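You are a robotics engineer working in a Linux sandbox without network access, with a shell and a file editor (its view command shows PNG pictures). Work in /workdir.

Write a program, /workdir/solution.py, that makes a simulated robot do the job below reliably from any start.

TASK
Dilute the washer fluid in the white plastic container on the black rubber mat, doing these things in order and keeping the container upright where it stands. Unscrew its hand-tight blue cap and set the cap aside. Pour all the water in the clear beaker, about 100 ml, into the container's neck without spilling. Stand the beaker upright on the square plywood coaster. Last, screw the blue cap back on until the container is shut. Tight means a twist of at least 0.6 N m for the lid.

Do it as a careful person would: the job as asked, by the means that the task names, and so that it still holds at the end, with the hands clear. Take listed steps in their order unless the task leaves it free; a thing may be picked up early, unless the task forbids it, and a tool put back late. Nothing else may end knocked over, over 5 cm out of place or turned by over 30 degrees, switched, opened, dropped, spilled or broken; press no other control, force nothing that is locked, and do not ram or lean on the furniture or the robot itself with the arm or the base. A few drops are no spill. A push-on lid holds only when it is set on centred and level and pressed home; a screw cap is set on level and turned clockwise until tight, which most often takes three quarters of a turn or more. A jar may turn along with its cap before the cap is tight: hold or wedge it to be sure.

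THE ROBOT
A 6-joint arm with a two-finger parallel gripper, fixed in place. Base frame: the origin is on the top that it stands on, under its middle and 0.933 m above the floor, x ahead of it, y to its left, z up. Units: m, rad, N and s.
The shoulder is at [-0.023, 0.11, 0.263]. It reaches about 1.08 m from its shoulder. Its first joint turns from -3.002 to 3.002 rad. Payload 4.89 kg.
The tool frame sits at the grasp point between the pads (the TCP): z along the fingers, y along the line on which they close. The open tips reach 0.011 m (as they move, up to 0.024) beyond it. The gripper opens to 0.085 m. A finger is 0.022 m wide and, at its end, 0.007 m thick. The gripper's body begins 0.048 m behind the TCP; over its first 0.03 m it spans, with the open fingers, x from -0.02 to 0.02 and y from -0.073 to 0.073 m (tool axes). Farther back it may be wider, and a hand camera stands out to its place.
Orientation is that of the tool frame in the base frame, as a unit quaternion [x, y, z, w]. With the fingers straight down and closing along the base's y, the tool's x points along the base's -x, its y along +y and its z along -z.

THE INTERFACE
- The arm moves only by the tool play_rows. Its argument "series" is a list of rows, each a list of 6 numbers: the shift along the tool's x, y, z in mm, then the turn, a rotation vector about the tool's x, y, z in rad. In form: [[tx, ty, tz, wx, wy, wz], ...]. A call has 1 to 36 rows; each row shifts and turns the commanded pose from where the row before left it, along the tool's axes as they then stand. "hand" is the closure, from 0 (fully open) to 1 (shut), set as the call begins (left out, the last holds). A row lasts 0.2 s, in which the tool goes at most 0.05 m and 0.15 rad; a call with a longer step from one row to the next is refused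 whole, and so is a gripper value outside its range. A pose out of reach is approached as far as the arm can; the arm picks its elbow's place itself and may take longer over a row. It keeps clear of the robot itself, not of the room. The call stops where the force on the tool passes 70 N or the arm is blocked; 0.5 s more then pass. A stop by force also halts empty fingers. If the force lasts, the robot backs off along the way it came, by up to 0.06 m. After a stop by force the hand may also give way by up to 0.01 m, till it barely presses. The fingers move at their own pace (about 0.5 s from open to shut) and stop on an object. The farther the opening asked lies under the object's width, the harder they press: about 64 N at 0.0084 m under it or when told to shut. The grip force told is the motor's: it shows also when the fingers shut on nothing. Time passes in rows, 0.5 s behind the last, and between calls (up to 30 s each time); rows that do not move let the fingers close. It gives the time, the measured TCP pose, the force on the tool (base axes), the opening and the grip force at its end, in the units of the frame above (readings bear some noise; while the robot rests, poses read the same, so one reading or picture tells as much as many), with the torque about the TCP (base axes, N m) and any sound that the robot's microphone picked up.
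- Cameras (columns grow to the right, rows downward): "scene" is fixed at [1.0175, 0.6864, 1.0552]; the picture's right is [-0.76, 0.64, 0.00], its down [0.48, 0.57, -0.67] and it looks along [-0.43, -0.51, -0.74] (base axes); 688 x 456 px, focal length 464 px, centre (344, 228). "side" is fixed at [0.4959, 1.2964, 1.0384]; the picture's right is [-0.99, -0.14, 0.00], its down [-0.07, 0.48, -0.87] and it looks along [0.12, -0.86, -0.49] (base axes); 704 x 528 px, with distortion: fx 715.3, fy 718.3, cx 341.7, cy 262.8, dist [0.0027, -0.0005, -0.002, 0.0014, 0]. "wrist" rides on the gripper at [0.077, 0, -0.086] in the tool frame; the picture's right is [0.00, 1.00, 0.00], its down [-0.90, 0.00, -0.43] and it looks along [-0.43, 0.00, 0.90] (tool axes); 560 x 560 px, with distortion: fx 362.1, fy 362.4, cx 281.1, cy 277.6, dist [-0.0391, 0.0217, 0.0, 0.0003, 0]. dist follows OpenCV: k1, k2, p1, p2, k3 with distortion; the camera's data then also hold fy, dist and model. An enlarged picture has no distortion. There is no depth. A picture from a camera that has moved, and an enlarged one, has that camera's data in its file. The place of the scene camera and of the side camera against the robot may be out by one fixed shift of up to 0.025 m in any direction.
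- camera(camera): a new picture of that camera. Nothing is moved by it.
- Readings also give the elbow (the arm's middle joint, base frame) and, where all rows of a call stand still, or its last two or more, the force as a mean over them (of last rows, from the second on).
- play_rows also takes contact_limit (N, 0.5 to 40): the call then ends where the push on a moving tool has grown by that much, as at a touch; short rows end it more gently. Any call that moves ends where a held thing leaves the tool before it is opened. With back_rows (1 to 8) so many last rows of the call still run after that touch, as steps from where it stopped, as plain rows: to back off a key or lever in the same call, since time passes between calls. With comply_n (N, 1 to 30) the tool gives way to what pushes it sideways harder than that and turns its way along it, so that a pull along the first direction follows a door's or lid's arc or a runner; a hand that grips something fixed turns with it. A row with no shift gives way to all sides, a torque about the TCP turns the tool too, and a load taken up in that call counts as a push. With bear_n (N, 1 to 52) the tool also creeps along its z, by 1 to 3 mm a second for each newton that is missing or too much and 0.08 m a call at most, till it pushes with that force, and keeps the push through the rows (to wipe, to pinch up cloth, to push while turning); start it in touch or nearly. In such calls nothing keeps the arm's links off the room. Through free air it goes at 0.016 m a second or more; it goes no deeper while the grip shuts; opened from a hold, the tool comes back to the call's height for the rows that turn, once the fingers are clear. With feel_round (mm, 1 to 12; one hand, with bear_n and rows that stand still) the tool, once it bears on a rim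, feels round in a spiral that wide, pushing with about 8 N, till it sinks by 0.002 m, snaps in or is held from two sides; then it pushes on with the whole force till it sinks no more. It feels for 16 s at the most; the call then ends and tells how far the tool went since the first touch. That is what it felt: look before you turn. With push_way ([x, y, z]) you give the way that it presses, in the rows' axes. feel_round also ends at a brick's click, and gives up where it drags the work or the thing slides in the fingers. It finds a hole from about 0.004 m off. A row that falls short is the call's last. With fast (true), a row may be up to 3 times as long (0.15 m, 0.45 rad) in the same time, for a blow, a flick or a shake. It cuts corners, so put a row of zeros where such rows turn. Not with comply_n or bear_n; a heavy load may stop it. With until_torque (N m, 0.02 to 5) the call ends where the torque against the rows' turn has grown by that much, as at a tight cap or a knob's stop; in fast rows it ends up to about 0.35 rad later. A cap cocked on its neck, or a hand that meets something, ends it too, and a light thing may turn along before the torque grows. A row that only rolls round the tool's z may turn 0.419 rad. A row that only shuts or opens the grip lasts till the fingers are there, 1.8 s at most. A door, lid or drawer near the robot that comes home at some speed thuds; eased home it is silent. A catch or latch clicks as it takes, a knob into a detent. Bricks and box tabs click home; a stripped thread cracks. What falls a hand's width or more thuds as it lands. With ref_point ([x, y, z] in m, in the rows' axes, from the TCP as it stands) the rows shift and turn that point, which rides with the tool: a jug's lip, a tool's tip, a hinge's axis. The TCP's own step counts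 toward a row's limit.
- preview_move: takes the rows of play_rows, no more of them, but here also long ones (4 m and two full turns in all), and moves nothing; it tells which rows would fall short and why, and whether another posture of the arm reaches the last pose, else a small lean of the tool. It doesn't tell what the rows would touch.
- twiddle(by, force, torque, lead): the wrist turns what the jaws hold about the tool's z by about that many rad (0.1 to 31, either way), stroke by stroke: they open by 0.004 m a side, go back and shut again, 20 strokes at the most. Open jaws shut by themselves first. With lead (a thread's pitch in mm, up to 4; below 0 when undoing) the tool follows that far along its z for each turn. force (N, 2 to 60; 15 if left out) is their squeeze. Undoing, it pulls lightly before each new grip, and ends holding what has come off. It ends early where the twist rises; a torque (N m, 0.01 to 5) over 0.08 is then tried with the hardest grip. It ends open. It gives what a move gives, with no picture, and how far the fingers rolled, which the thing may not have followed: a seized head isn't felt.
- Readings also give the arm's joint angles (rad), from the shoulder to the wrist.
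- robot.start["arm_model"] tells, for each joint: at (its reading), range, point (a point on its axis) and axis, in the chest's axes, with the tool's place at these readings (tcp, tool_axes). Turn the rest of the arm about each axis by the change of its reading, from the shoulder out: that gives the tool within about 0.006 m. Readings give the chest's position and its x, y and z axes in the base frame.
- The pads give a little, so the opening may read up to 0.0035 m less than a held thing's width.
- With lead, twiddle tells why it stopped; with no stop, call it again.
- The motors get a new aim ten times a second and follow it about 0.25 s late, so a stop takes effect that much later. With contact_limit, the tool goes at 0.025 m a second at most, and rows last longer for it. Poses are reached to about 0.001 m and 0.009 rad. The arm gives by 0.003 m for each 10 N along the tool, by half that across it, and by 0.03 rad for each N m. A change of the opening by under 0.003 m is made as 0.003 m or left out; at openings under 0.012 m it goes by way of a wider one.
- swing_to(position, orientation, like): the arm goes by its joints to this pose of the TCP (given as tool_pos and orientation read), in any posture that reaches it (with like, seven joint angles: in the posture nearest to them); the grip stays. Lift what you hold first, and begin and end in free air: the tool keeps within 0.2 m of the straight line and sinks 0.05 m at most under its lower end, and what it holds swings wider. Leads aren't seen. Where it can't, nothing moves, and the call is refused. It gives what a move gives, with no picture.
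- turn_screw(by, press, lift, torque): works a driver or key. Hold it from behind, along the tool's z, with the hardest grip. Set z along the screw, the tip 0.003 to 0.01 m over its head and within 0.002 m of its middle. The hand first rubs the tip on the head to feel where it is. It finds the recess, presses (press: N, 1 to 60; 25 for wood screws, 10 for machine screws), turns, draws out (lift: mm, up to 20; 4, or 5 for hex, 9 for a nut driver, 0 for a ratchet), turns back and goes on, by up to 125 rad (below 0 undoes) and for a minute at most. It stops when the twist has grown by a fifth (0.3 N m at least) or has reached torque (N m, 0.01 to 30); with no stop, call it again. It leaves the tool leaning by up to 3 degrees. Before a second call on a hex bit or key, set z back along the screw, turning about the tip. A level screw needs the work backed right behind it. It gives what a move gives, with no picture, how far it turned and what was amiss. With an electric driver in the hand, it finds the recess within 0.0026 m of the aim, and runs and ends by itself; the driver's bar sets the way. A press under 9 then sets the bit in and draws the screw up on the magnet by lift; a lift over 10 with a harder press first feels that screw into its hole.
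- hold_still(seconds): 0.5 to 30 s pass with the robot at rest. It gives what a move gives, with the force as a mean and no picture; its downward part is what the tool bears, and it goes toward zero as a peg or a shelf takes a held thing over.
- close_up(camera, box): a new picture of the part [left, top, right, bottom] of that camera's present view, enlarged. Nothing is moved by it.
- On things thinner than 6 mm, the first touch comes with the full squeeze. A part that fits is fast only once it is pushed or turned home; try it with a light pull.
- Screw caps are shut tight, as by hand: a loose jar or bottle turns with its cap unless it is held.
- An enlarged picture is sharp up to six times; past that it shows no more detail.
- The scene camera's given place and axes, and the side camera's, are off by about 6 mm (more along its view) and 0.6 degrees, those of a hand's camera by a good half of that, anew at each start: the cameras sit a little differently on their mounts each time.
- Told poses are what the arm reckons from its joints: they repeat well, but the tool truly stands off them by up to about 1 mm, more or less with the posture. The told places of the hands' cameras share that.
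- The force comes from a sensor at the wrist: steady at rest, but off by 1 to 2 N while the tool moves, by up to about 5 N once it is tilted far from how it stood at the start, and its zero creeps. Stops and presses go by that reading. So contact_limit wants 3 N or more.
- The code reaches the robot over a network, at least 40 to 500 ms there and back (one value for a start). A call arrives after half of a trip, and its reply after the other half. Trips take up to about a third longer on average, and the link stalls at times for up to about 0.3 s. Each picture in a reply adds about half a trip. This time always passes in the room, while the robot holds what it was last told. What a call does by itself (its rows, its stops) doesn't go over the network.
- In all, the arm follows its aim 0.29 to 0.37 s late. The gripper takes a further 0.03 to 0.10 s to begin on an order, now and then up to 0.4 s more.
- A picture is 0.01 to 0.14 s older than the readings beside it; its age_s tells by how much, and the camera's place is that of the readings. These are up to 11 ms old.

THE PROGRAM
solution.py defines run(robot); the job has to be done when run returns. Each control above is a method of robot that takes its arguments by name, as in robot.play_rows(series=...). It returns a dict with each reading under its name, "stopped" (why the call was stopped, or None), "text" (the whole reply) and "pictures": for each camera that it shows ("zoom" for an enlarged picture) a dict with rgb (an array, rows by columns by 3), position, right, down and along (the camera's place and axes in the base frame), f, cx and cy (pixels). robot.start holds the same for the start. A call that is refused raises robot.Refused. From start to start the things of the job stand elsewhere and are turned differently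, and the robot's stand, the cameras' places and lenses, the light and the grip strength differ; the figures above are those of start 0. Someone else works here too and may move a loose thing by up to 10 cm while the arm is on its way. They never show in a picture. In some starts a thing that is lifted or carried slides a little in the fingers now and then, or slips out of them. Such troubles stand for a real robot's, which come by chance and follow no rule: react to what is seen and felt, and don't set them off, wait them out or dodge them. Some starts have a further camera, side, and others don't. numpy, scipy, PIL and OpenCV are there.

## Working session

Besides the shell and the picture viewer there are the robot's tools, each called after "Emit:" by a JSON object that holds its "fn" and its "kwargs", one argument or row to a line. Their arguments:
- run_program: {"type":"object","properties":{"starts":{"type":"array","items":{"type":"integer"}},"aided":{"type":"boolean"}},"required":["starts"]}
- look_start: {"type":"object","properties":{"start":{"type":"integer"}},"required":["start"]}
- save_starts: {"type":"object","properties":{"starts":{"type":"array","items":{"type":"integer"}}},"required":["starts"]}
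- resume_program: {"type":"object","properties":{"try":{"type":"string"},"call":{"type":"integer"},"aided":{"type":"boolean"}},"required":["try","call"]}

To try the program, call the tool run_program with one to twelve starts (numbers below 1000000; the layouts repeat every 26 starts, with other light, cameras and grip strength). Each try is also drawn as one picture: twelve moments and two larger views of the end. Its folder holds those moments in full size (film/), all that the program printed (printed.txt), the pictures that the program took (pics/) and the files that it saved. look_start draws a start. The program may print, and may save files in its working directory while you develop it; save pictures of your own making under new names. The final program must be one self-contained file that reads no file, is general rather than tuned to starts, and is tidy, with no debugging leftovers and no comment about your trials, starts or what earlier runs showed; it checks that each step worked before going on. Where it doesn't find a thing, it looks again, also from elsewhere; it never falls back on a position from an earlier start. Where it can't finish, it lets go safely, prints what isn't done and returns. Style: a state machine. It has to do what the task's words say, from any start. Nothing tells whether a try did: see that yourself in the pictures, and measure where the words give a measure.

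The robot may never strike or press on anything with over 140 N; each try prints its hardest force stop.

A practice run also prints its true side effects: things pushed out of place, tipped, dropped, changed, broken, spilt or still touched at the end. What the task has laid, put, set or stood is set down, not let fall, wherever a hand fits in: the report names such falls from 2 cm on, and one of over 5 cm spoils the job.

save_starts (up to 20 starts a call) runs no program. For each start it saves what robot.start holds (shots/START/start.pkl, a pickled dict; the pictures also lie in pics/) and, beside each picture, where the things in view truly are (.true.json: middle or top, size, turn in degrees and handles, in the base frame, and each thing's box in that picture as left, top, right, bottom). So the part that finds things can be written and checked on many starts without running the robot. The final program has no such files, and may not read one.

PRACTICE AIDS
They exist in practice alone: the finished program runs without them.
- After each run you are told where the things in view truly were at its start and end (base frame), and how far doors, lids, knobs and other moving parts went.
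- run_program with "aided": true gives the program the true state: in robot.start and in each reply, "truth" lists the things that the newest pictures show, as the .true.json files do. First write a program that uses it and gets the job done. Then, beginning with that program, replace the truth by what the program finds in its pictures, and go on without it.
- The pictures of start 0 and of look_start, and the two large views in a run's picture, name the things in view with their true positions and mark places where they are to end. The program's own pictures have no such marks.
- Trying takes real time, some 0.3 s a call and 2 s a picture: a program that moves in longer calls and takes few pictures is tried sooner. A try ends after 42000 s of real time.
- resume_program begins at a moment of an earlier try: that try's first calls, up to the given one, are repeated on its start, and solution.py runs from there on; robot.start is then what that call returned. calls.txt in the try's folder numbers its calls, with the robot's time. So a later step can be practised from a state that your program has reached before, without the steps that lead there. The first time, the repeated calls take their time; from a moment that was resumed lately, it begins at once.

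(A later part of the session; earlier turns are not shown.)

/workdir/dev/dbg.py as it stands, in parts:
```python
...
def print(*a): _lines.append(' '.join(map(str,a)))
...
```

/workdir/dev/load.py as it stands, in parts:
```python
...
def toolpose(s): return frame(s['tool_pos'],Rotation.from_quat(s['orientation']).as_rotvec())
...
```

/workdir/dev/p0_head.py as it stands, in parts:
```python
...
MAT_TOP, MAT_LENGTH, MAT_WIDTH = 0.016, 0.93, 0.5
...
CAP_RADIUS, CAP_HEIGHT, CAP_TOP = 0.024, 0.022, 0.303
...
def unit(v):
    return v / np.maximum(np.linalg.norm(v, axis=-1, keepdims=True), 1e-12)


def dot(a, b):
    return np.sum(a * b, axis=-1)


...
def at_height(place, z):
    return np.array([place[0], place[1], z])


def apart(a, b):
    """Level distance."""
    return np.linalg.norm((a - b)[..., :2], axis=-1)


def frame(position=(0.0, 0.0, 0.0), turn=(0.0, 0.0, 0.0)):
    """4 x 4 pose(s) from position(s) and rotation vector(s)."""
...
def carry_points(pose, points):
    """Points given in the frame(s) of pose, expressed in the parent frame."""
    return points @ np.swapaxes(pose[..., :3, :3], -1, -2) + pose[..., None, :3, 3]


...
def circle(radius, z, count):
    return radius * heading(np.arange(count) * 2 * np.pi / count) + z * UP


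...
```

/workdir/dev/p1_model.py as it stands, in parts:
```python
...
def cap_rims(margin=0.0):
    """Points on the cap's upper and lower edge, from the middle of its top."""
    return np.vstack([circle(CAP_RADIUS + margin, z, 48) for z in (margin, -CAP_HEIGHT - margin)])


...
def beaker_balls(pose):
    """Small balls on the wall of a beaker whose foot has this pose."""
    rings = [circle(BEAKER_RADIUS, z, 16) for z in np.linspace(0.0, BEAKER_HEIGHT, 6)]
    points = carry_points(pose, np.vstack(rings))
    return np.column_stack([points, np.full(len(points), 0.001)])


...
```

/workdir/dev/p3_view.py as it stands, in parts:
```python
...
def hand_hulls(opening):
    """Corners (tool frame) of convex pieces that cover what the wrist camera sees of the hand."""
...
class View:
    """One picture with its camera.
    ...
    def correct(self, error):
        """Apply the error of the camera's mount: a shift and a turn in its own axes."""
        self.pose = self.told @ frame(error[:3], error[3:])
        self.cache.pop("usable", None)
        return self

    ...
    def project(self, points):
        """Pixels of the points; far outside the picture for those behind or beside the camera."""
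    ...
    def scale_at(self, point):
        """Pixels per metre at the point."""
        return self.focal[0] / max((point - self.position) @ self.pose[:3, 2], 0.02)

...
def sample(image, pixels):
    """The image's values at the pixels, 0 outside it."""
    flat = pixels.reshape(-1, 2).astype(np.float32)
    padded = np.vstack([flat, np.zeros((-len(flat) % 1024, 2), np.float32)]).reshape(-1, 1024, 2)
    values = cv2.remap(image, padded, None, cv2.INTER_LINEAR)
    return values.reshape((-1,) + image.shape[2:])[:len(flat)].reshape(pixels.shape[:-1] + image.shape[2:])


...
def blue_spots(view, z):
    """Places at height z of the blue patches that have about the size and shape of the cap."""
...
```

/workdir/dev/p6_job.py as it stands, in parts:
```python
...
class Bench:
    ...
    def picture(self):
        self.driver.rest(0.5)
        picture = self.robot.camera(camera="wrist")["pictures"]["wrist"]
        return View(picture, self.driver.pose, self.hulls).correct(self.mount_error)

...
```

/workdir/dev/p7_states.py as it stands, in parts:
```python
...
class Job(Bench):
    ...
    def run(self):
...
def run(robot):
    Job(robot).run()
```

```bash
cd /workdir/dev; cat load.py util.py mont.py x1.py; ls ../runs; ls ../runs/023_start4; python3 - <<'E'
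import pickle
s=pickle.load(open('/workdir/runs/023_start4/shots.pkl','rb'))
for i,x in enumerate(s): print(i,x['n'],x['camera'],x['tag'],x['seen'])
print(s[5]['truth']); print(s[5]['pic']); print(s[5]['job'])
E
```

```text
from util import *
import time
for _f in sorted(glob.glob('/workdir/dev/p[0-9]_*.py')): exec(compile(open(_f).read(),_f,'exec'))
def toolpose(s): return frame(s['tool_pos'],Rotation.from_quat(s['orientation']).as_rotvec())
def startviews(s): return {c:(View(p,toolpose(s),hand_hulls(s['width'])) if c=='wrist' else View(p)) for c,p in s['pictures'].items()}
import numpy as np,cv2,pickle,json,glob,os
np.set_printoptions(precision=4, suppress=True, linewidth=160)
def loadpic(f):
    d=json.load(open(f.replace('.png','.json'))); d={k:(np.array(v) if isinstance(v,list) else v) for k,v in d.items()}
    d['rgb']=cv2.imread(f)[...,::-1].copy(); return d
def start(i): return pickle.load(open(f'/workdir/shots/{i}/start.pkl','rb'))
def truth(i):
    T={}
    for f in glob.glob(f'/workdir/shots/{i}/pics/*.true.json'):
        for t in json.load(open(f))['things']: T[t['name']]=t
    return T
def proj(p,P):
    d=np.asarray(P,float)-p['position']; z=d@p['along']; x=d@p['right']/z; y=d@p['down']/z
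    k=p.get('dist',np.zeros(5)); r=x*x+y*y; s=1+k[0]*r+k[1]*r*r
    return np.stack([p['f']*(x*s+2*k[2]*x*y+k[3]*(r+2*x*x))+p['cx'],p.get('fy',p['f'])*(y*s+k[2]*(r+2*y*y)+2*k[3]*x*y)+p['cy']],-1)
def ortho(p,x0,x1,y0,y1,z,res):
    X,Y=np.meshgrid(np.arange(x0,x1,res),np.arange(y1,y0,-res)); uv=proj(p,np.stack([X,Y,X*0+z],-1)).astype(np.float32)
    return cv2.remap(p['rgb'],uv[...,0],uv[...,1],cv2.INTER_CUBIC)[...,::-1].copy()
import sys,cv2,numpy as np,os
out,cols,w=sys.argv[1],int(sys.argv[2]),int(sys.argv[3]); ims=[]
for f in sys.argv[4:]:
    im=cv2.imread(f); im=cv2.resize(im,(w,int(w*im.shape[0]/im.shape[1])),interpolation=cv2.INTER_AREA if w<im.shape[1] else cv2.INTER_CUBIC)
    p=f.split('/'); cv2.putText(im,(p[-3][-8:]+' ' if len(p)>2 else '')+p[-1][:-4],(4,14),0,0.45,(0,255,255),1); ims.append(im)
h=max(i.shape[0] for i in ims); ims=[np.pad(i,((0,h-i.shape[0]),(0,0),(0,0))) for i in ims]
while len(ims)%cols: ims.append(ims[0]*0)
cv2.imwrite(out,np.vstack([np.hstack(ims[r:r+cols]) for r in range(0,len(ims),cols)]))

def run(robot):
    r=Spy(robot); d=Driver(r)
    def show():
        j=r.truth['washer fluid container']; print('      jug',j['centre'],j['yaw'],j['tilt'],'lid',r.truth['lid']['yaw'],r.truth['lid']['centre'])
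    show()
    for k in range(10):
        o=dict(bear_n=BEAR) if BEAR else {}
        d.call('play_rows',series=[[0,0,0,0,0,-0.02]]*5,**o); show()
BEAR=0
003_start7
004_start25
005_start19
006_start19
007_start19
008_start19
009_start19
010_start19
011_start19
012_start19
013_start19
014_start19
015_start19
016_start19
017_start19
018_start0
019_start0
020_start0
020_start1
020_start10
020_start13
020_start2
020_start3
021_start13
022_start13
023_start11
023_start12
023_start13
023_start14
023_start15
023_start16
023_start17
023_start4
023_start5
023_start6
023_start8
023_start9
calls.txt
film
film.png
log.pkl
log.txt
pics
printed.txt
shots.pkl
solution.py
0 0 scene [] ['washer fluid container', 'water beaker', 'blank coaster', 'lid']
1 0 wrist [] ['washer fluid container', 'water beaker', 'blank coaster', 'lid']
2 0 side [] ['washer fluid container', 'water beaker', 'blank coaster', 'lid']
3 3 wrist ['run', 'calibrate', 'locate', 'look', 'picture'] ['washer fluid container', 'water beaker', 'blank coaster', 'lid']
4 6 wrist ['run', 'calibrate', 'overview', 'look', 'picture'] ['washer fluid container', 'water beaker', 'blank coaster', 'lid']
5 9 wrist ['run', 'calibrate', 'overview', 'look', 'picture'] ['washer fluid container', 'water beaker', 'blank coaster', 'lid']
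6 12 wrist ['run', 'calibrate', 'overview', 'look', 'picture'] ['washer fluid container', 'water beaker', 'blank coaster', 'lid']
7 15 wrist ['run', 'calibrate', 'look', 'picture'] ['washer fluid container', 'water beaker', 'blank coaster', 'lid']
8 18 wrist ['run', 'calibrate', 'look', 'picture'] ['washer fluid container', 'water beaker', 'blank coaster', 'lid']
9 21 wrist ['run', 'calibrate', 'picture'] ['washer fluid container', 'water beaker', 'blank coaster', 'lid', 'rubber work mat']
10 24 wrist ['run', 'calibrate', 'picture'] ['washer fluid container', 'water beaker', 'blank coaster', 'lid', 'rubber work mat']
11 27 wrist ['run', 'calibrate', 'picture'] ['washer fluid container', 'water beaker', 'blank coaster', 'lid', 'rubber work mat']
12 30 wrist ['run', 'find_things', 'locate_beaker', 'locate', 'look', 'picture'] ['washer fluid container', 'water beaker', 'blank coaster', 'rubber work mat', 'lid']
13 33 wrist ['run', 'find_things', 'locate_coaster', 'locate', 'look', 'picture'] ['washer fluid container', 'water beaker', 'blank coaster', 'rubber work mat', 'lid']
14 36 wrist ['run', 'unscrew', 'reach_cap', 'picture'] ['washer fluid container', 'water beaker', 'blank coaster', 'lid', 'rubber work mat']
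15 65 wrist ['run', 'set_cap_aside', 'check_cap', 'picture'] ['washer fluid container', 'water beaker', 'blank coaster', 'lid', 'rubber work mat']
16 73 wrist ['run', 'set_cap_aside', 'picture'] ['washer fluid container', 'water beaker', 'blank coaster', 'lid', 'rubber work mat']
17 76 wrist ['run', 'take_beaker', 'locate_beaker', 'locate', 'look', 'picture'] ['washer fluid container', 'water beaker', 'blank coaster', 'lid', 'rubber work mat']
18 79 wrist ['run', 'take_beaker', 'picture'] ['washer fluid container', 'water beaker', 'blank coaster', 'lid', 'rubber work mat']
19 82 wrist ['run', 'take_beaker', 'picture'] ['washer fluid container', 'water beaker', 'blank coaster', 'lid', 'rubber work mat']
20 86 wrist ['run', 'take_beaker', 'check_hold', 'picture'] ['washer fluid container', 'water beaker', 'blank coaster', 'lid', 'rubber work mat']
21 89 wrist ['run', 'pour', 'locate_neck', 'locate', 'look', 'picture'] ['washer fluid container', 'water beaker', 'blank coaster']
22 91 wrist ['run', 'pour', 'check_hold', 'picture'] ['washer fluid container', 'water beaker', 'blank coaster']
23 96 wrist ['run', 'pour', 'picture'] ['washer fluid container', 'water beaker', 'blank coaster', 'lid', 'rubber work mat']
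24 101 wrist ['run', 'stand_beaker', 'locate_coaster', 'locate', 'look', 'picture'] ['washer fluid container', 'water beaker', 'blank coaster', 'rubber work mat', 'lid']
25 103 wrist ['run', 'stand_beaker', 'check_hold', 'picture'] ['washer fluid container', 'water beaker', 'blank coaster', 'rubber work mat', 'lid']
26 106 wrist ['run', 'stand_beaker', 'picture'] ['washer fluid container', 'water beaker', 'blank coaster', 'rubber work mat', 'lid']
27 114 wrist ['run', 'stand_beaker', 'picture'] ['washer fluid container', 'water beaker', 'blank coaster', 'rubber work mat', 'lid']
28 117 wrist ['run', 'stand_beaker', 'look', 'picture'] ['washer fluid container', 'water beaker', 'blank coaster', 'rubber work mat', 'lid']
29 120 wrist ['run', 'fetch_cap', 'locate', 'look', 'picture'] ['washer fluid container', 'water beaker', 'blank coaster', 'lid', 'rubber work mat']
30 123 wrist ['run', 'fetch_cap', 'reach_cap', 'picture'] ['washer fluid container', 'water beaker', 'blank coaster', 'lid', 'rubber work mat']
31 129 wrist ['run', 'fetch_cap', 'check_cap', 'picture'] ['washer fluid container', 'water beaker', 'blank coaster', 'lid', 'rubber work mat']
32 132 wrist ['run', 'set_cap_on', 'locate_neck', 'locate', 'look', 'picture'] ['washer fluid container', 'water beaker', 'blank coaster', 'lid', 'rubber work mat']
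33 135 wrist ['run', 'set_cap_on', 'check_cap', 'picture'] ['washer fluid container', 'water beaker', 'blank coaster', 'lid', 'rubber work mat']
34 144 wrist ['run', 'tighten', 'reach_cap', 'picture'] ['washer fluid container', 'water beaker', 'blank coaster', 'lid', 'rubber work mat']
35 168 wrist ['run', 'tighten', 'picture'] ['washer fluid container', 'water beaker', 'blank coaster', 'lid', 'rubber work mat']
{'washer fluid container': {'name': 'washer fluid container', 'centre': [0.578, -0.235, 0.158], 'size': [0.185, 0.128, 0.283], 'yaw': -4.0, 'tilt': 0, 'foot_top_z': [0.016, 0.299], 'handles': [[0.655, -0.241, 0.198]]}, 'water beaker': {'name': 'water beaker', 'centre': [0.81, 0.257, 0.064], 'size': [0.075, 0.071, 0.095], 'yaw': 72.0, 'tilt': 0, 'foot_top_z': [0.016, 0.111]}, 'blank coaster': {'name': 'blank coaster', 'centre': [0.915, 0.023, 0.02], 'size': [0.09, 0.09, 0.008], 'yaw': -173.0, 'tilt': 0, 'foot_top_z': [0.016, 0.024]}, 'lid': {'name': 'lid', 'centre': [0.578, -0.235, 0.292], 'size': [0.048, 0.048, 0.022], 'yaw': -4.0, 'tilt': 0, 'foot_top_z': [0.281, 0.303]}}
{'position': array([ 0.5754, -0.1668,  0.5396]), 'right': array([-0.024 ,  0.955 ,  0.2956]), 'down': array([ 0.8188, -0.1509,  0.5539]), 'along': array([ 0.5735,  0.2553, -0.7784]), 'f': 362.1, 'cx': 281.1, 'cy': 277.6, 'fy': 362.4, 'dist': array([-0.0391,  0.0217,  0.    ,  0.0003,  0.    ]), 'model': 'radial', 'age_s': 0.028}
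{'mat': {'middle': array([ 0.77394849, -0.03277158,  0.016     ]), 'back': np.float64(5.5095079385853865)}, 'jug': array([ 0.578, -0.235,  0.303]), 'beaker': None, 'coaster': None, 'cap': None, 'hold': None, 'held_cap': None, 'mount_error': array([0., 0., 0., 0., 0., 0.])}
```

```bash
cd /workdir/dev; cat > data.py <<'E'
from load import *
RUNS=[r for r in sorted(glob.glob('/workdir/runs/*/shots.pkl')) if int(r.split('/')[-2][:3])>=19 and int(r.split('/')[-2][:3]) not in (21,22)]
def shots(run):
    S=pickle.load(open(run,'rb'))
    for k,s in enumerate(S):
        s['run']=run.split('/')[-2]; s['k']=k; s['kind']='.'.join(t for t in s['tag'] if t not in('run','picture','look','locate'))
    return S
def rgb(s): return cv2.imdecode(s['png'],1)
def jobhulls(s):
    j=s['job']; h=hand_hulls(s['reading']['width'])
    if j and j['hold'] is not None: h.append(beaker_balls(j['hold']['beaker'])[:,:3])
    if j and j['held_cap'] is not None: h.append(carry_points(j['held_cap'],cap_rims(0.003)))
    return h
def view(s):
    p=dict(s['pic'],rgb=rgb(s))
    return View(p,toolpose(s['reading']),jobhulls(s)) if s['camera']=='wrist' else View(p)
def sheet(ims,cols,w,out,labels=None):
    o=[]
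    for k,im in enumerate(ims):
        im=cv2.resize(np.ascontiguousarray(im),(w,int(w*im.shape[0]/im.shape[1])),interpolation=cv2.INTER_AREA if w<im.shape[1] else cv2.INTER_CUBIC)
        if labels: cv2.putText(im,labels[k],(3,13),0,0.42,(255,255,0),1)
        o.append(im)
    h=max(i.shape[0] for i in o); o=[np.pad(i,((0,h-i.shape[0]),(0,0),(0,0))) for i in o]
    while len(o)%cols: o.append(o[0]*0)
    cv2.imwrite(out,np.vstack([np.hstack(o[r:r+cols]) for r in range(0,len(o),cols)])[...,::-1])
E
python3 - <<'E'
from data import *
print(RUNS)
S=shots('/workdir/runs/023_start4/shots.pkl')[3:]
ims=[]
for s in S:
    v=view(s); im=v.rgb.copy()
    c,_=cv2.findContours((v.usable>0).astype(np.uint8),cv2.RETR_LIST,cv2.CHAIN_APPROX_NONE); cv2.drawContours(im,c,-1,(255,0,0),1)
    ims.append(im)
sheet(ims[:16],4,480,'/tmp/a.png',[f"{s['k']} {s['kind']}" for s in S[:16]])
sheet(ims[16:32],4,480,'/tmp/b.png',[f"{s['k']} {s['kind']}" for s in S[16:32]])
E
```

```text
['/workdir/runs/019_start0/shots.pkl', '/workdir/runs/020_start0/shots.pkl', '/workdir/runs/020_start1/shots.pkl', '/workdir/runs/020_start10/shots.pkl', '/workdir/runs/020_start13/shots.pkl', '/workdir/runs/020_start2/shots.pkl', '/workdir/runs/020_start3/shots.pkl', '/workdir/runs/023_start11/shots.pkl', '/workdir/runs/023_start12/shots.pkl', '/workdir/runs/023_start13/shots.pkl', '/workdir/runs/023_start14/shots.pkl', '/workdir/runs/023_start15/shots.pkl', '/workdir/runs/023_start16/shots.pkl', '/workdir/runs/023_start17/shots.pkl', '/workdir/runs/023_start4/shots.pkl', '/workdir/runs/023_start5/shots.pkl', '/workdir/runs/023_start6/shots.pkl', '/workdir/runs/023_start8/shots.pkl', '/workdir/runs/023_start9/shots.pkl']
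```

View /tmp/a.png

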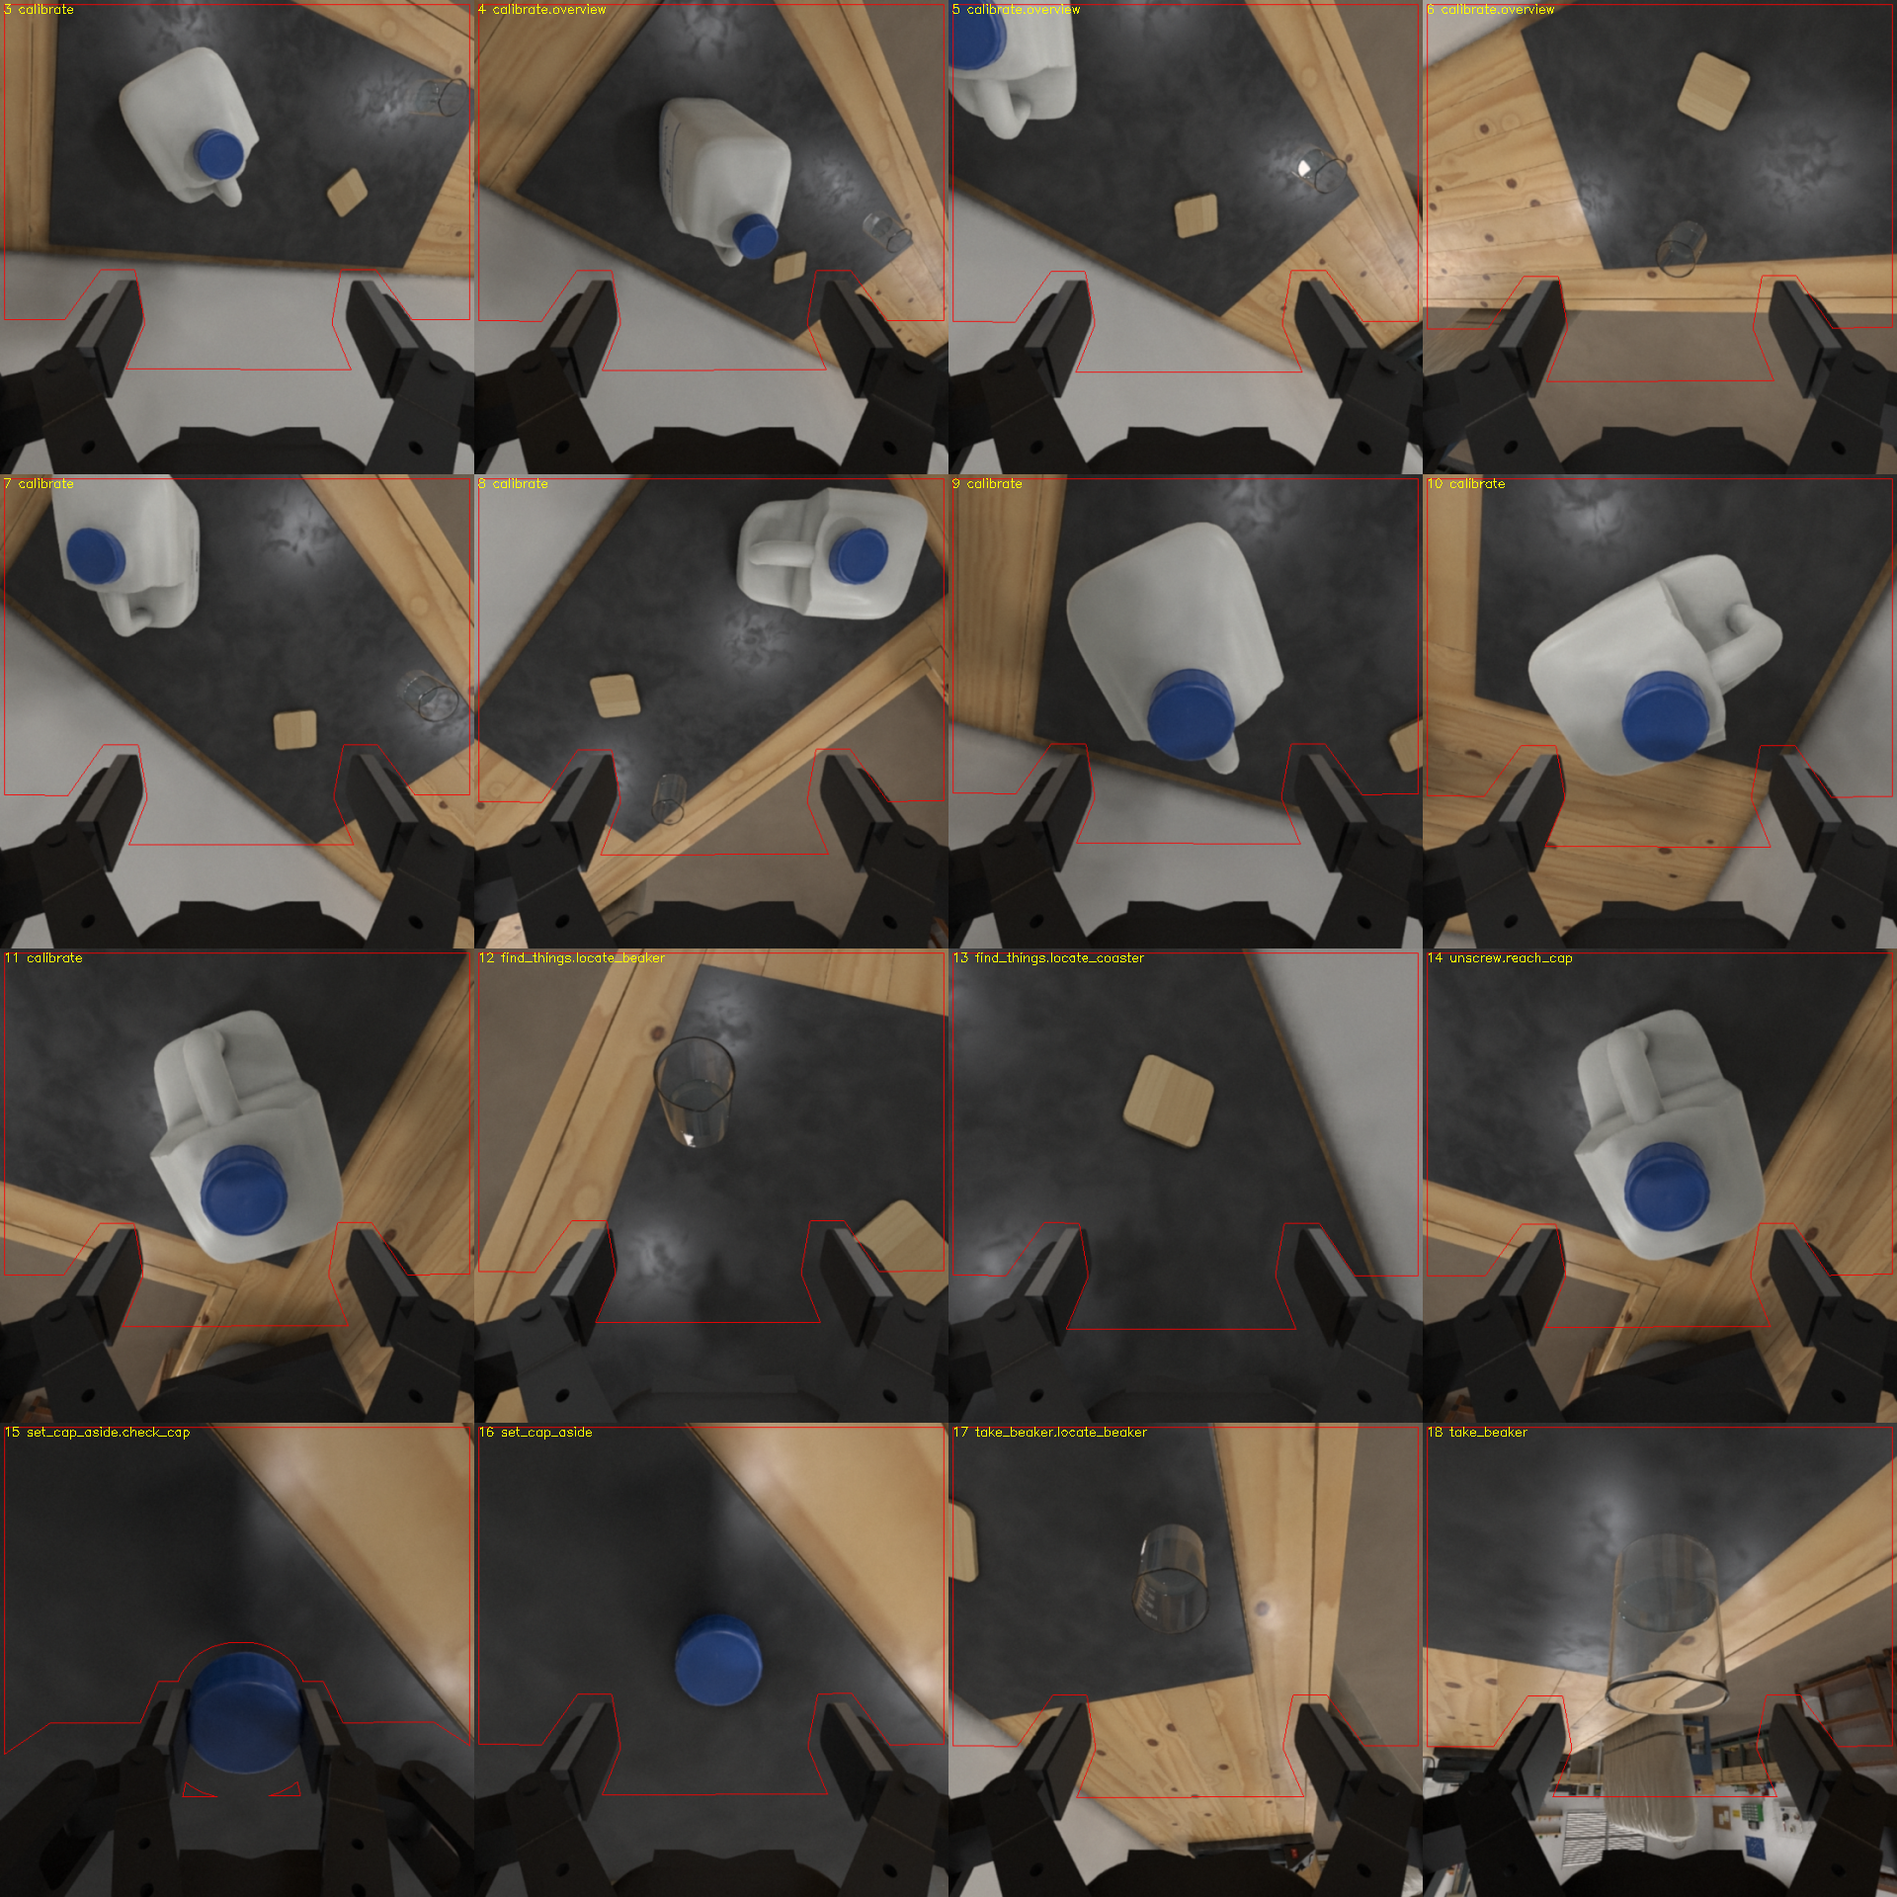

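View /tmp/b.png

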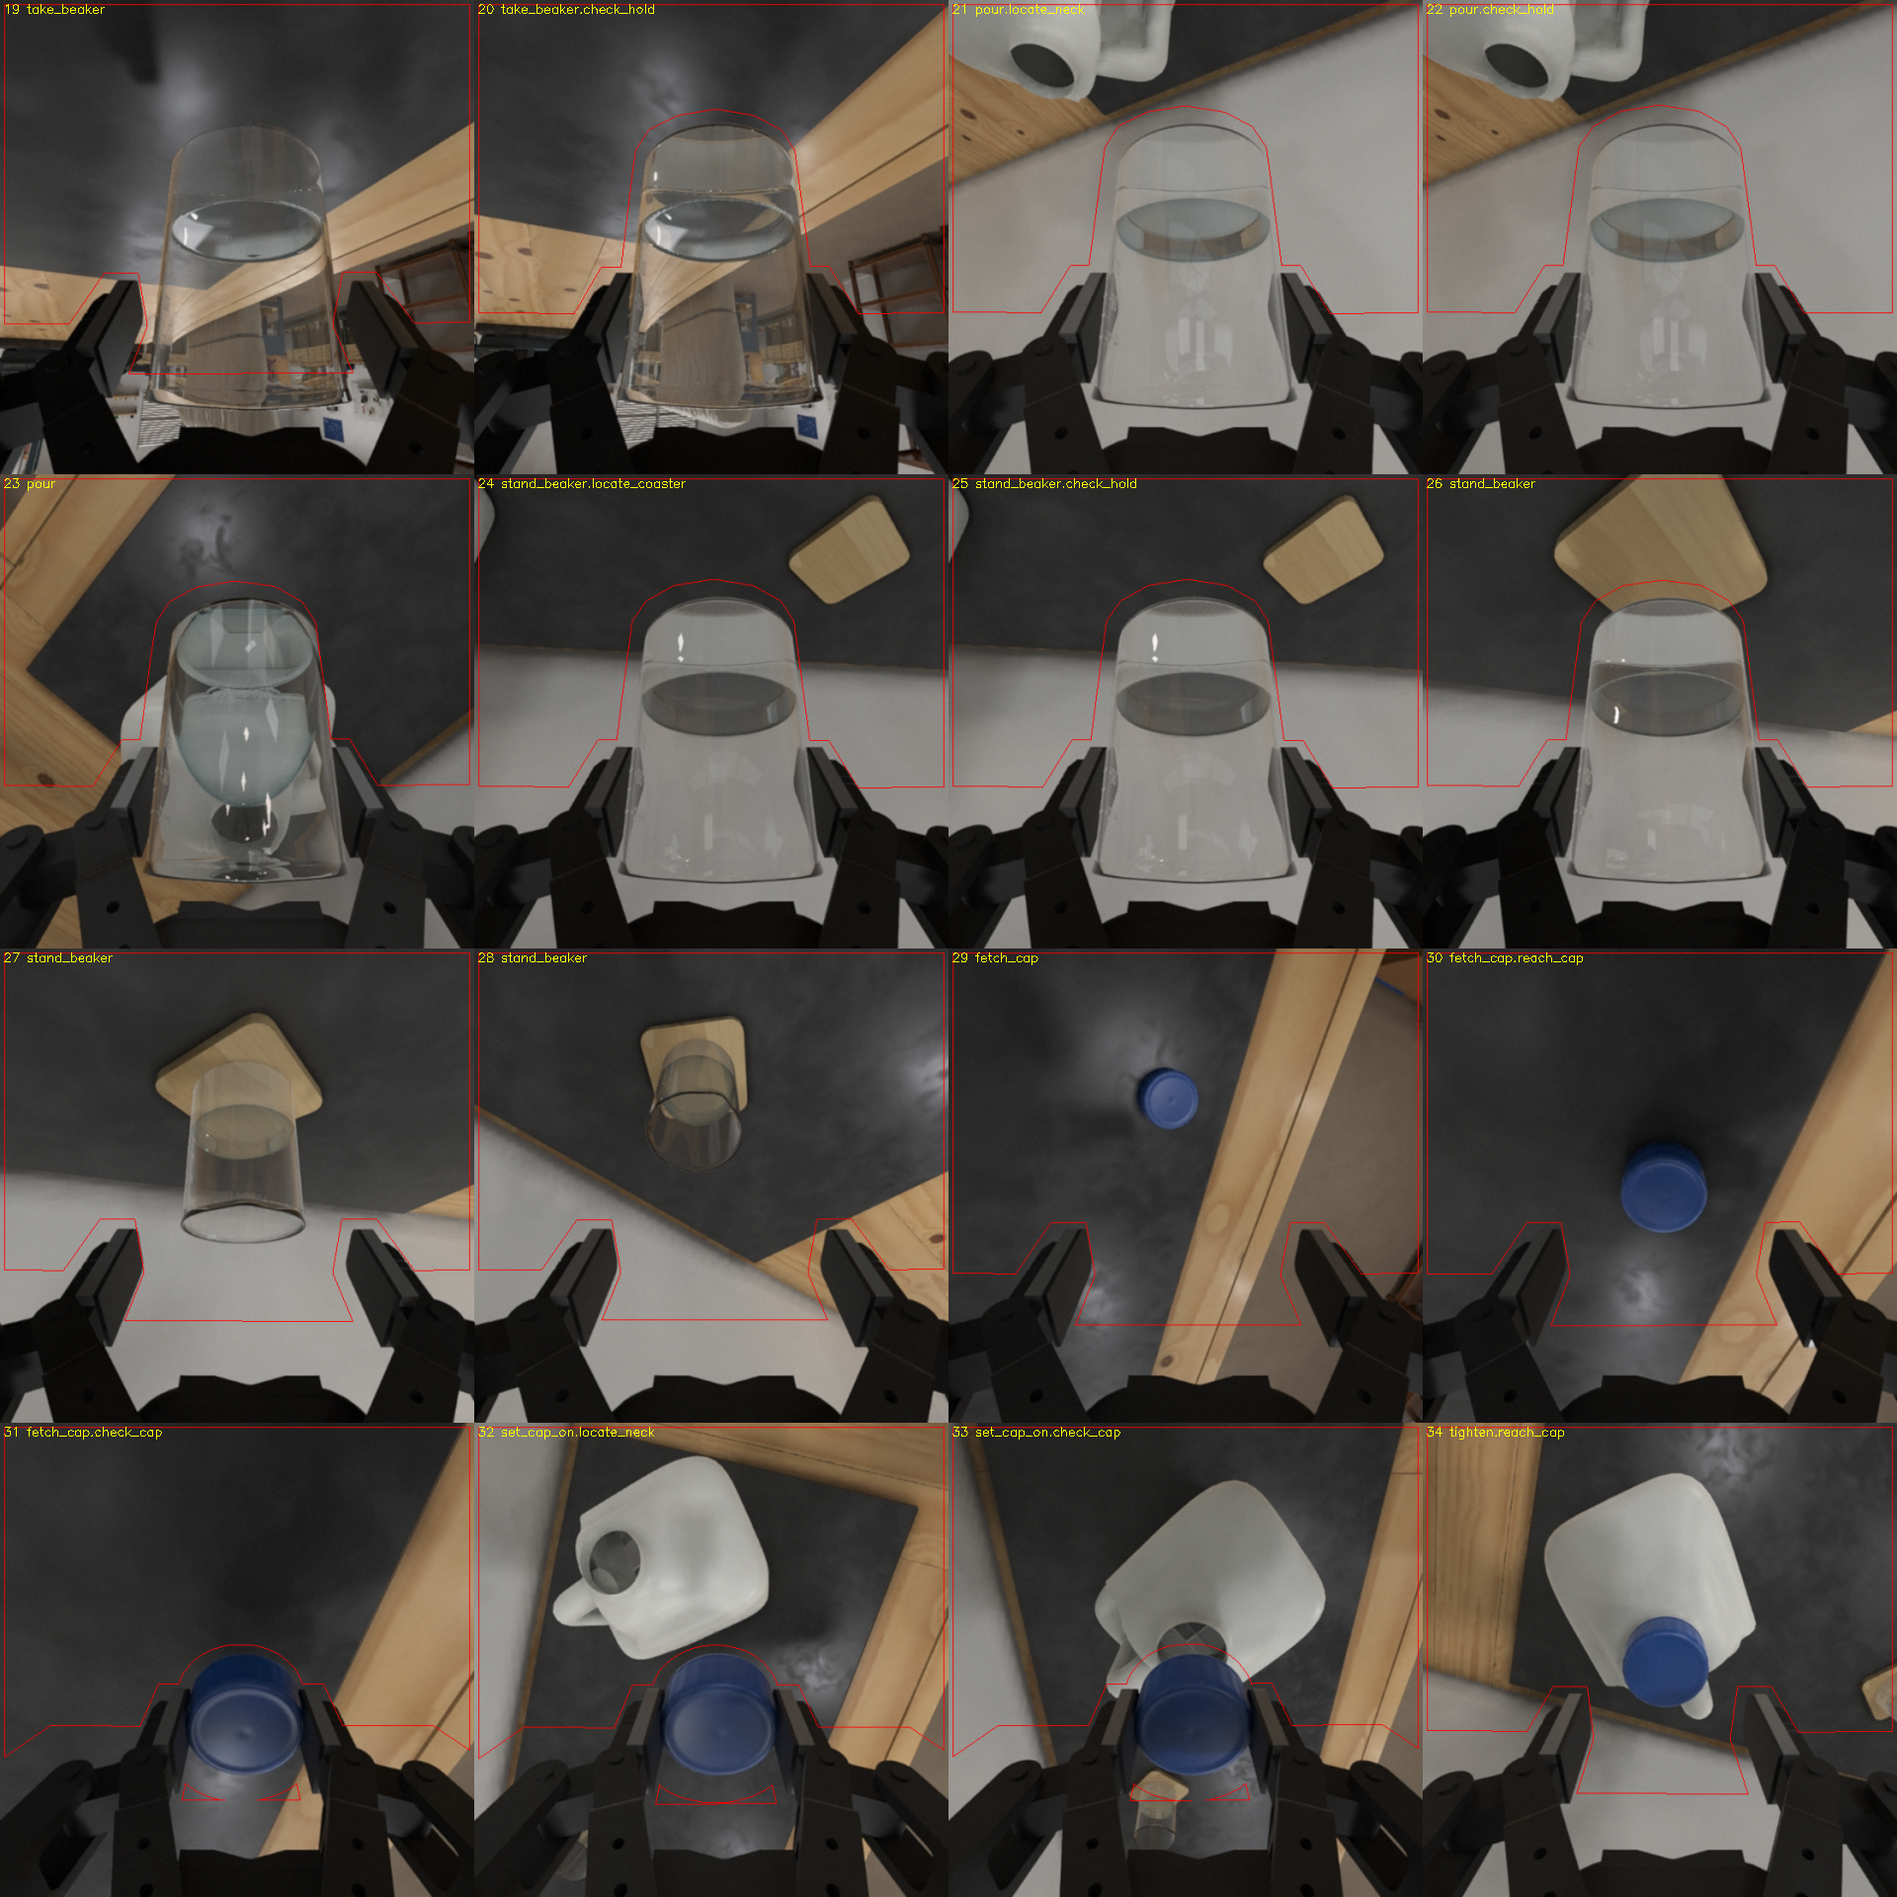

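```bash
cd /workdir/dev; python3 - <<'E'
from data import *
ims=[];lab=[]
for r in RUNS[1:]:
    S=shots(r)
    for kind,z in (('unscrew.reach_cap',0.292),('fetch_cap',0.027),('fetch_cap.reach_cap',0.027),('set_cap_on.check_cap',None)):
        ss=[s for s in S if s['kind']==kind]
        if not ss: ims.append(np.zeros((160,160,3),np.uint8)); lab.append(''); continue
        s=ss[0]; v=view(s); c=v.project(np.array(s['truth']['lid']['centre'])); h=int(v.scale_at(np.array(s['truth']['lid']['centre']))*0.036)
        ims.append(cv2.getRectSubPix(v.rgb,(2*h,2*h),tuple(map(float,c)))); lab.append(s['run'][4:])
sheet(ims,12,160,'/tmp/a.png',lab)
E
```

```text
(no output)
```

View /tmp/a.png

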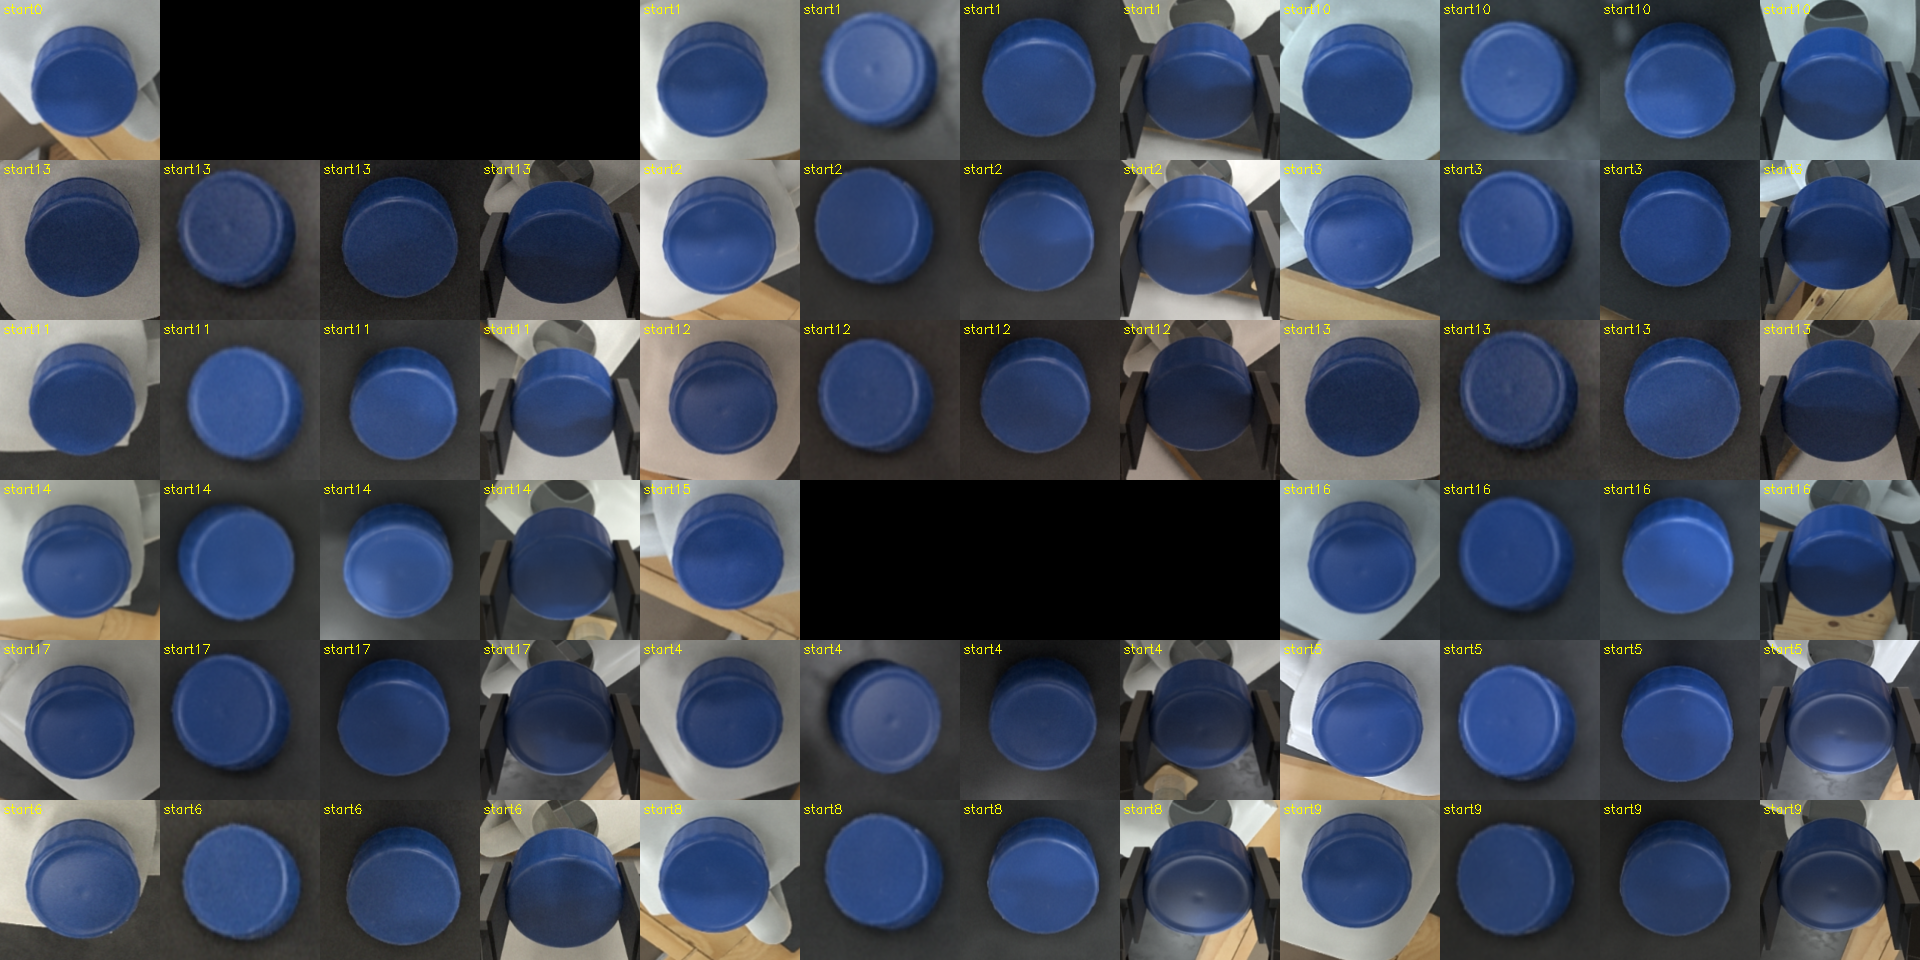

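```bash
cd /workdir/dev; cat t_mat.py; cp p3_view.py old/p3_view_a.py; python3 - <<'E'
from data import *
def wb(im):
    f=cv2.blur(im.astype(np.float32),(5,5))[::4,::4].reshape(-1,3)+1
    f=f[(f.max(1)>25)&(f.max(1)<245)]
    l=np.log(f/f[:,1:2]); c=np.zeros(3)
    for r in (0.25,0.12):
        m=np.abs(l-c).max(1)<r; c=np.median(l[m],0)
    return c[[0,2]]
for r in RUNS[1:]:
    S=shots(r); W=np.array([wb(rgb(s)) for s in S if s['camera']=='wrist'])
    print(S[0]['run'],np.median(W,0),W.min(0),W.max(0),'scene',wb(rgb(S[0])), 'mean',np.mean([rgb(s).mean() for s in S[3:]]).round())
E
```

```text
from load import *
M={}
for i in range(40):
    s=start(i); V=startviews(s); t=time.time(); o=[]
    for vs in (['scene'],['scene','wrist'],['scene','wrist','side']):
        m=find_mat([V[c] for c in vs]); o.append(None if m is None else '%.3f %.3f %6.1f'%(*m.middle[:2],np.degrees(m.back)))
    M[i]=(m.middle,m.back)
    j=np.array(truth(i)['washer fluid container']['centre'])
    print(i,o,'%.1fs'%(time.time()-t),[[list(((p-j)[:2]*1000).astype(int).tolist()) for p in blue_spots(V[c],0.293)] for c in V])
pickle.dump(M,open('mats.pkl','wb'))
020_start0 [-0.0195  0.0024] [-0.0297 -0.139 ] [0.0877 0.0156] scene [ 0.01   -0.0433] mean 99.0
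020_start1 [-0.0125 -0.0263] [-0.0214 -0.084 ] [ 0.038  -0.0149] scene [-0.004  -0.0264] mean 101.0
020_start10 [-0.1192  0.029 ] [-0.1309  0.0095] [-0.0887  0.0464] scene [-0.0239 -0.0083] mean 102.0
020_start13 [ 0.0445 -0.049 ] [ 0.0401 -0.0619] [ 0.0597 -0.0384] scene [ 0.0091 -0.0217] mean 75.0
020_start2 [ 0.0128 -0.0241] [ 0.0017 -0.0844] [ 0.0721 -0.0038] scene [-0.0144 -0.0167] mean 108.0
020_start3 [-0.0993  0.0561] [-0.1075 -0.0751] [0.0177 0.0731] scene [-0.0748  0.0371] mean 90.0
023_start11 [ 0.0146 -0.0415] [ 0.007  -0.0517] [ 0.0263 -0.0323] scene [ 0.0128 -0.0404] mean 105.0
023_start12 [ 0.1047 -0.0815] [ 0.099  -0.2198] [ 0.2061 -0.071 ] scene [ 0.0533 -0.0444] mean 81.0
023_start13 [ 0.0446 -0.0494] [ 0.0394 -0.0671] [ 0.0657 -0.0384] scene [ 0.0091 -0.0217] mean 76.0
023_start14 [-0.0191 -0.0429] [-0.027  -0.1761] [ 0.0881 -0.03  ] scene [-0.0135 -0.0157] mean 103.0
023_start15 [ 0.0358 -0.0449] [-0.0385 -0.1262] [0.0935 0.0354] scene [ 0.0268 -0.0178] mean 94.0
023_start16 [-0.0933  0.0364] [-0.1056  0.023 ] [-0.0725  0.0592] scene [-0.0256  0.0037] mean 81.0
023_start17 [ 0.0031 -0.0175] [-0.0025 -0.0263] [ 0.0095 -0.0085] scene [-0.0044 -0.0059] mean 80.0
023_start4 [ 0.01   -0.0272] [ 0.001  -0.0365] [ 0.0185 -0.0015] scene [-0.0321 -0.0054] mean 75.0
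023_start5 [-0.0228  0.0355] [-0.0292  0.0106] [0.0048 0.0517] scene [ 0.0325 -0.0366] mean 97.0
023_start6 [ 0.029  -0.0848] [ 0.0253 -0.1479] [ 0.0832 -0.0801] scene [ 0.0408 -0.0895] mean 107.0
023_start8 [-0.0201 -0.0183] [-0.0278 -0.064 ] [ 0.0214 -0.0073] scene [ 0.0384 -0.0638] mean 102.0
023_start9 [-0.0054 -0.0365] [-0.015  -0.1179] [ 0.0717 -0.0227] scene [ 0.0975 -0.1442] mean 83.0
```

```bash
cd /workdir/dev; cat > p4_find.py <<'E'


def cap_shape():
    """Corners of the cap with its rounded edges, from the middle of its top."""
    return np.vstack([circle(CAP_RADIUS - inset, z, 48)
                      for inset, z in ((0.0017, 0.0), (0.0, -0.002), (0.0, -CAP_HEIGHT))])


def outline(view, pose, corners, count=64):
    """Evenly spread points (own frame) on the outline of a convex thing, and its normals in the picture."""
    pixels = view.project(carry_points(pose, corners))
    order = cv2.convexHull(pixels.astype(np.float32), returnPoints=False)[:, 0]
    order = np.append(order, order[0])
    steps = np.diff(pixels[order], axis=0)
    length = np.cumsum(np.append(0.0, np.linalg.norm(steps, axis=1) + 1e-9))
    marks = (np.arange(count) + 0.5) * length[-1] / count
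    points = np.column_stack([np.interp(marks, length, column) for column in corners[order].T])
    return points, unit(steps[np.searchsorted(length, marks) - 1])[:, ::-1] * [1, -1]


class Trace:
    """The edges, near a thing's expected outline, at which a layer of the picture falls off outward."""

    def __init__(self, view, layer, pose, corners, reach):
        self.view = view
        points, normals = outline(view, pose, corners)
        pixels = view.project(carry_points(pose, points))
        shown = np.all([sample(view.usable, pixels + out * normals) > 0.99 for out in (-2, 2)], axis=0)
        self.shown = shown.mean()
        self.points, self.normals, pixels = points[shown], normals[shown], pixels[shown]
        offsets = np.arange(-reach - 3, reach + 3.1, 0.25)
        lines = pixels[:, None] + offsets[:, None] * self.normals[:, None]
        sideways = self.normals[:, None, ::-1] * [1, -1]
        profiles = np.mean([sample(layer, lines + side * sideways) for side in (-1, 0, 1)], axis=0)
        fall = -16 * ndimage.gaussian_filter1d(profiles, 4, order=1, mode="nearest") * (sample(view.usable, lines) > 0.99)
        best = fall[:, 12:-12].argmax(axis=1) + 12
        self.edges, self.strength = lines[np.arange(len(best)), best], fall[np.arange(len(best)), best]

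    def misfit(self, pose):
        """How far each edge lies outside the outline, in pixels."""
        return dot(self.edges - self.view.project(carry_points(pose, self.points)), self.normals)
E
cat > t_cal.py <<'E'
from data import *
def layer(v):
    r,g,b=np.moveaxis(v.rgb.astype(np.float32),-1,0); return (b-r)/(b+60)
def blob_pose(v,z,near):
    sp=blue_spots(v,z-0.008)
    if not sp: return None
    p=min(sp,key=lambda p:apart(p,near))
    return at_height(p,z) if apart(p,near)<0.04 else None
def fit1(v,top,C):
    x=top.copy()
    for reach in (8,4,2):
        t=Trace(v,layer(v),frame(x),C,reach)
        if len(t.points)<20: return None
        x=optimize.least_squares(lambda x:np.append(t.misfit(frame(x)),(x[2]-top[2])*100),x,loss='cauchy',x_scale=0.001).x
    return t,x
if __name__=='__main__':
  C=cap_shape(); OUT={}
  for r in RUNS:
    S=shots(r); T=[]
    for s in S:
        if s['camera']!='wrist': continue
        if s['kind'] in('','calibrate','calibrate.overview','unscrew.reach_cap','find_things.locate_beaker','find_things.locate_coaster'): z=CAP_TOP
        elif s['kind'] in('fetch_cap','fetch_cap.reach_cap','set_cap_aside'): z=MAT_TOP+CAP_HEIGHT
        else: continue
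        v=view(s); true=at_height(s['truth']['lid']['centre'],z); p=blob_pose(v,z,true)
        if p is None: continue
        f=fit1(v,p,C)
        if f and f[0].shown>0.6: T.append((f[0],true,s))
    on=[t for t in T if t[1][2]>0.2]; 
    def res(x,TT,free):
        o=[]
        for t,true,s in TT:
            t.view.correct(x[:6]); o.append((t.misfit(frame(true+(np.append(x[7:9],0) if true[2]>0.2 else 0)))-x[6])/4)
        return np.concatenate(o+[x[:3]/0.004,x[3:6]/0.01,x[7:9]/free])
    fit=optimize.least_squares(res,np.zeros(9),args=(T,0.0005),x_scale=0.001,loss='cauchy',f_scale=0.25)
    x=fit.x; rr=res(x,T,1)[:-8]*4
    own=[t for t in on if t[2]['kind'].startswith('calibrate')]
    y=optimize.least_squares(res,np.zeros(9),args=(own,1),x_scale=0.001,loss='cauchy',f_scale=0.25).x
    print(S[0]['run'],len(T),len(own),'t',(x[:3]*1000).round(1),'r',np.degrees(x[3:6]).round(2),'bloat %.2f'%x[6],'rms %.2f'%np.sqrt(np.mean(np.minimum(rr**2,4))),'| own t',(y[:3]*1000).round(1),np.degrees(y[3:6]).round(2),'jug',(y[7:9]*1000).round(1))
    OUT[S[0]['run']]=(x[:6],y[:6])
  pickle.dump(OUT,open('cal.pkl','wb'))
E
time python3 t_cal.py
```

```text
Traceback (most recent call last):
  File "/workdir/dev/t_cal.py", line 25, in <module>
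    v=view(s); true=at_height(s['truth']['lid']['centre'],z); p=blob_pose(v,z,true)
                              ~~~~~~~~~~^^^^^^^
KeyError: 'lid'

real	0m1.145s
user	0m1.215s
sys	0m0.117s
```

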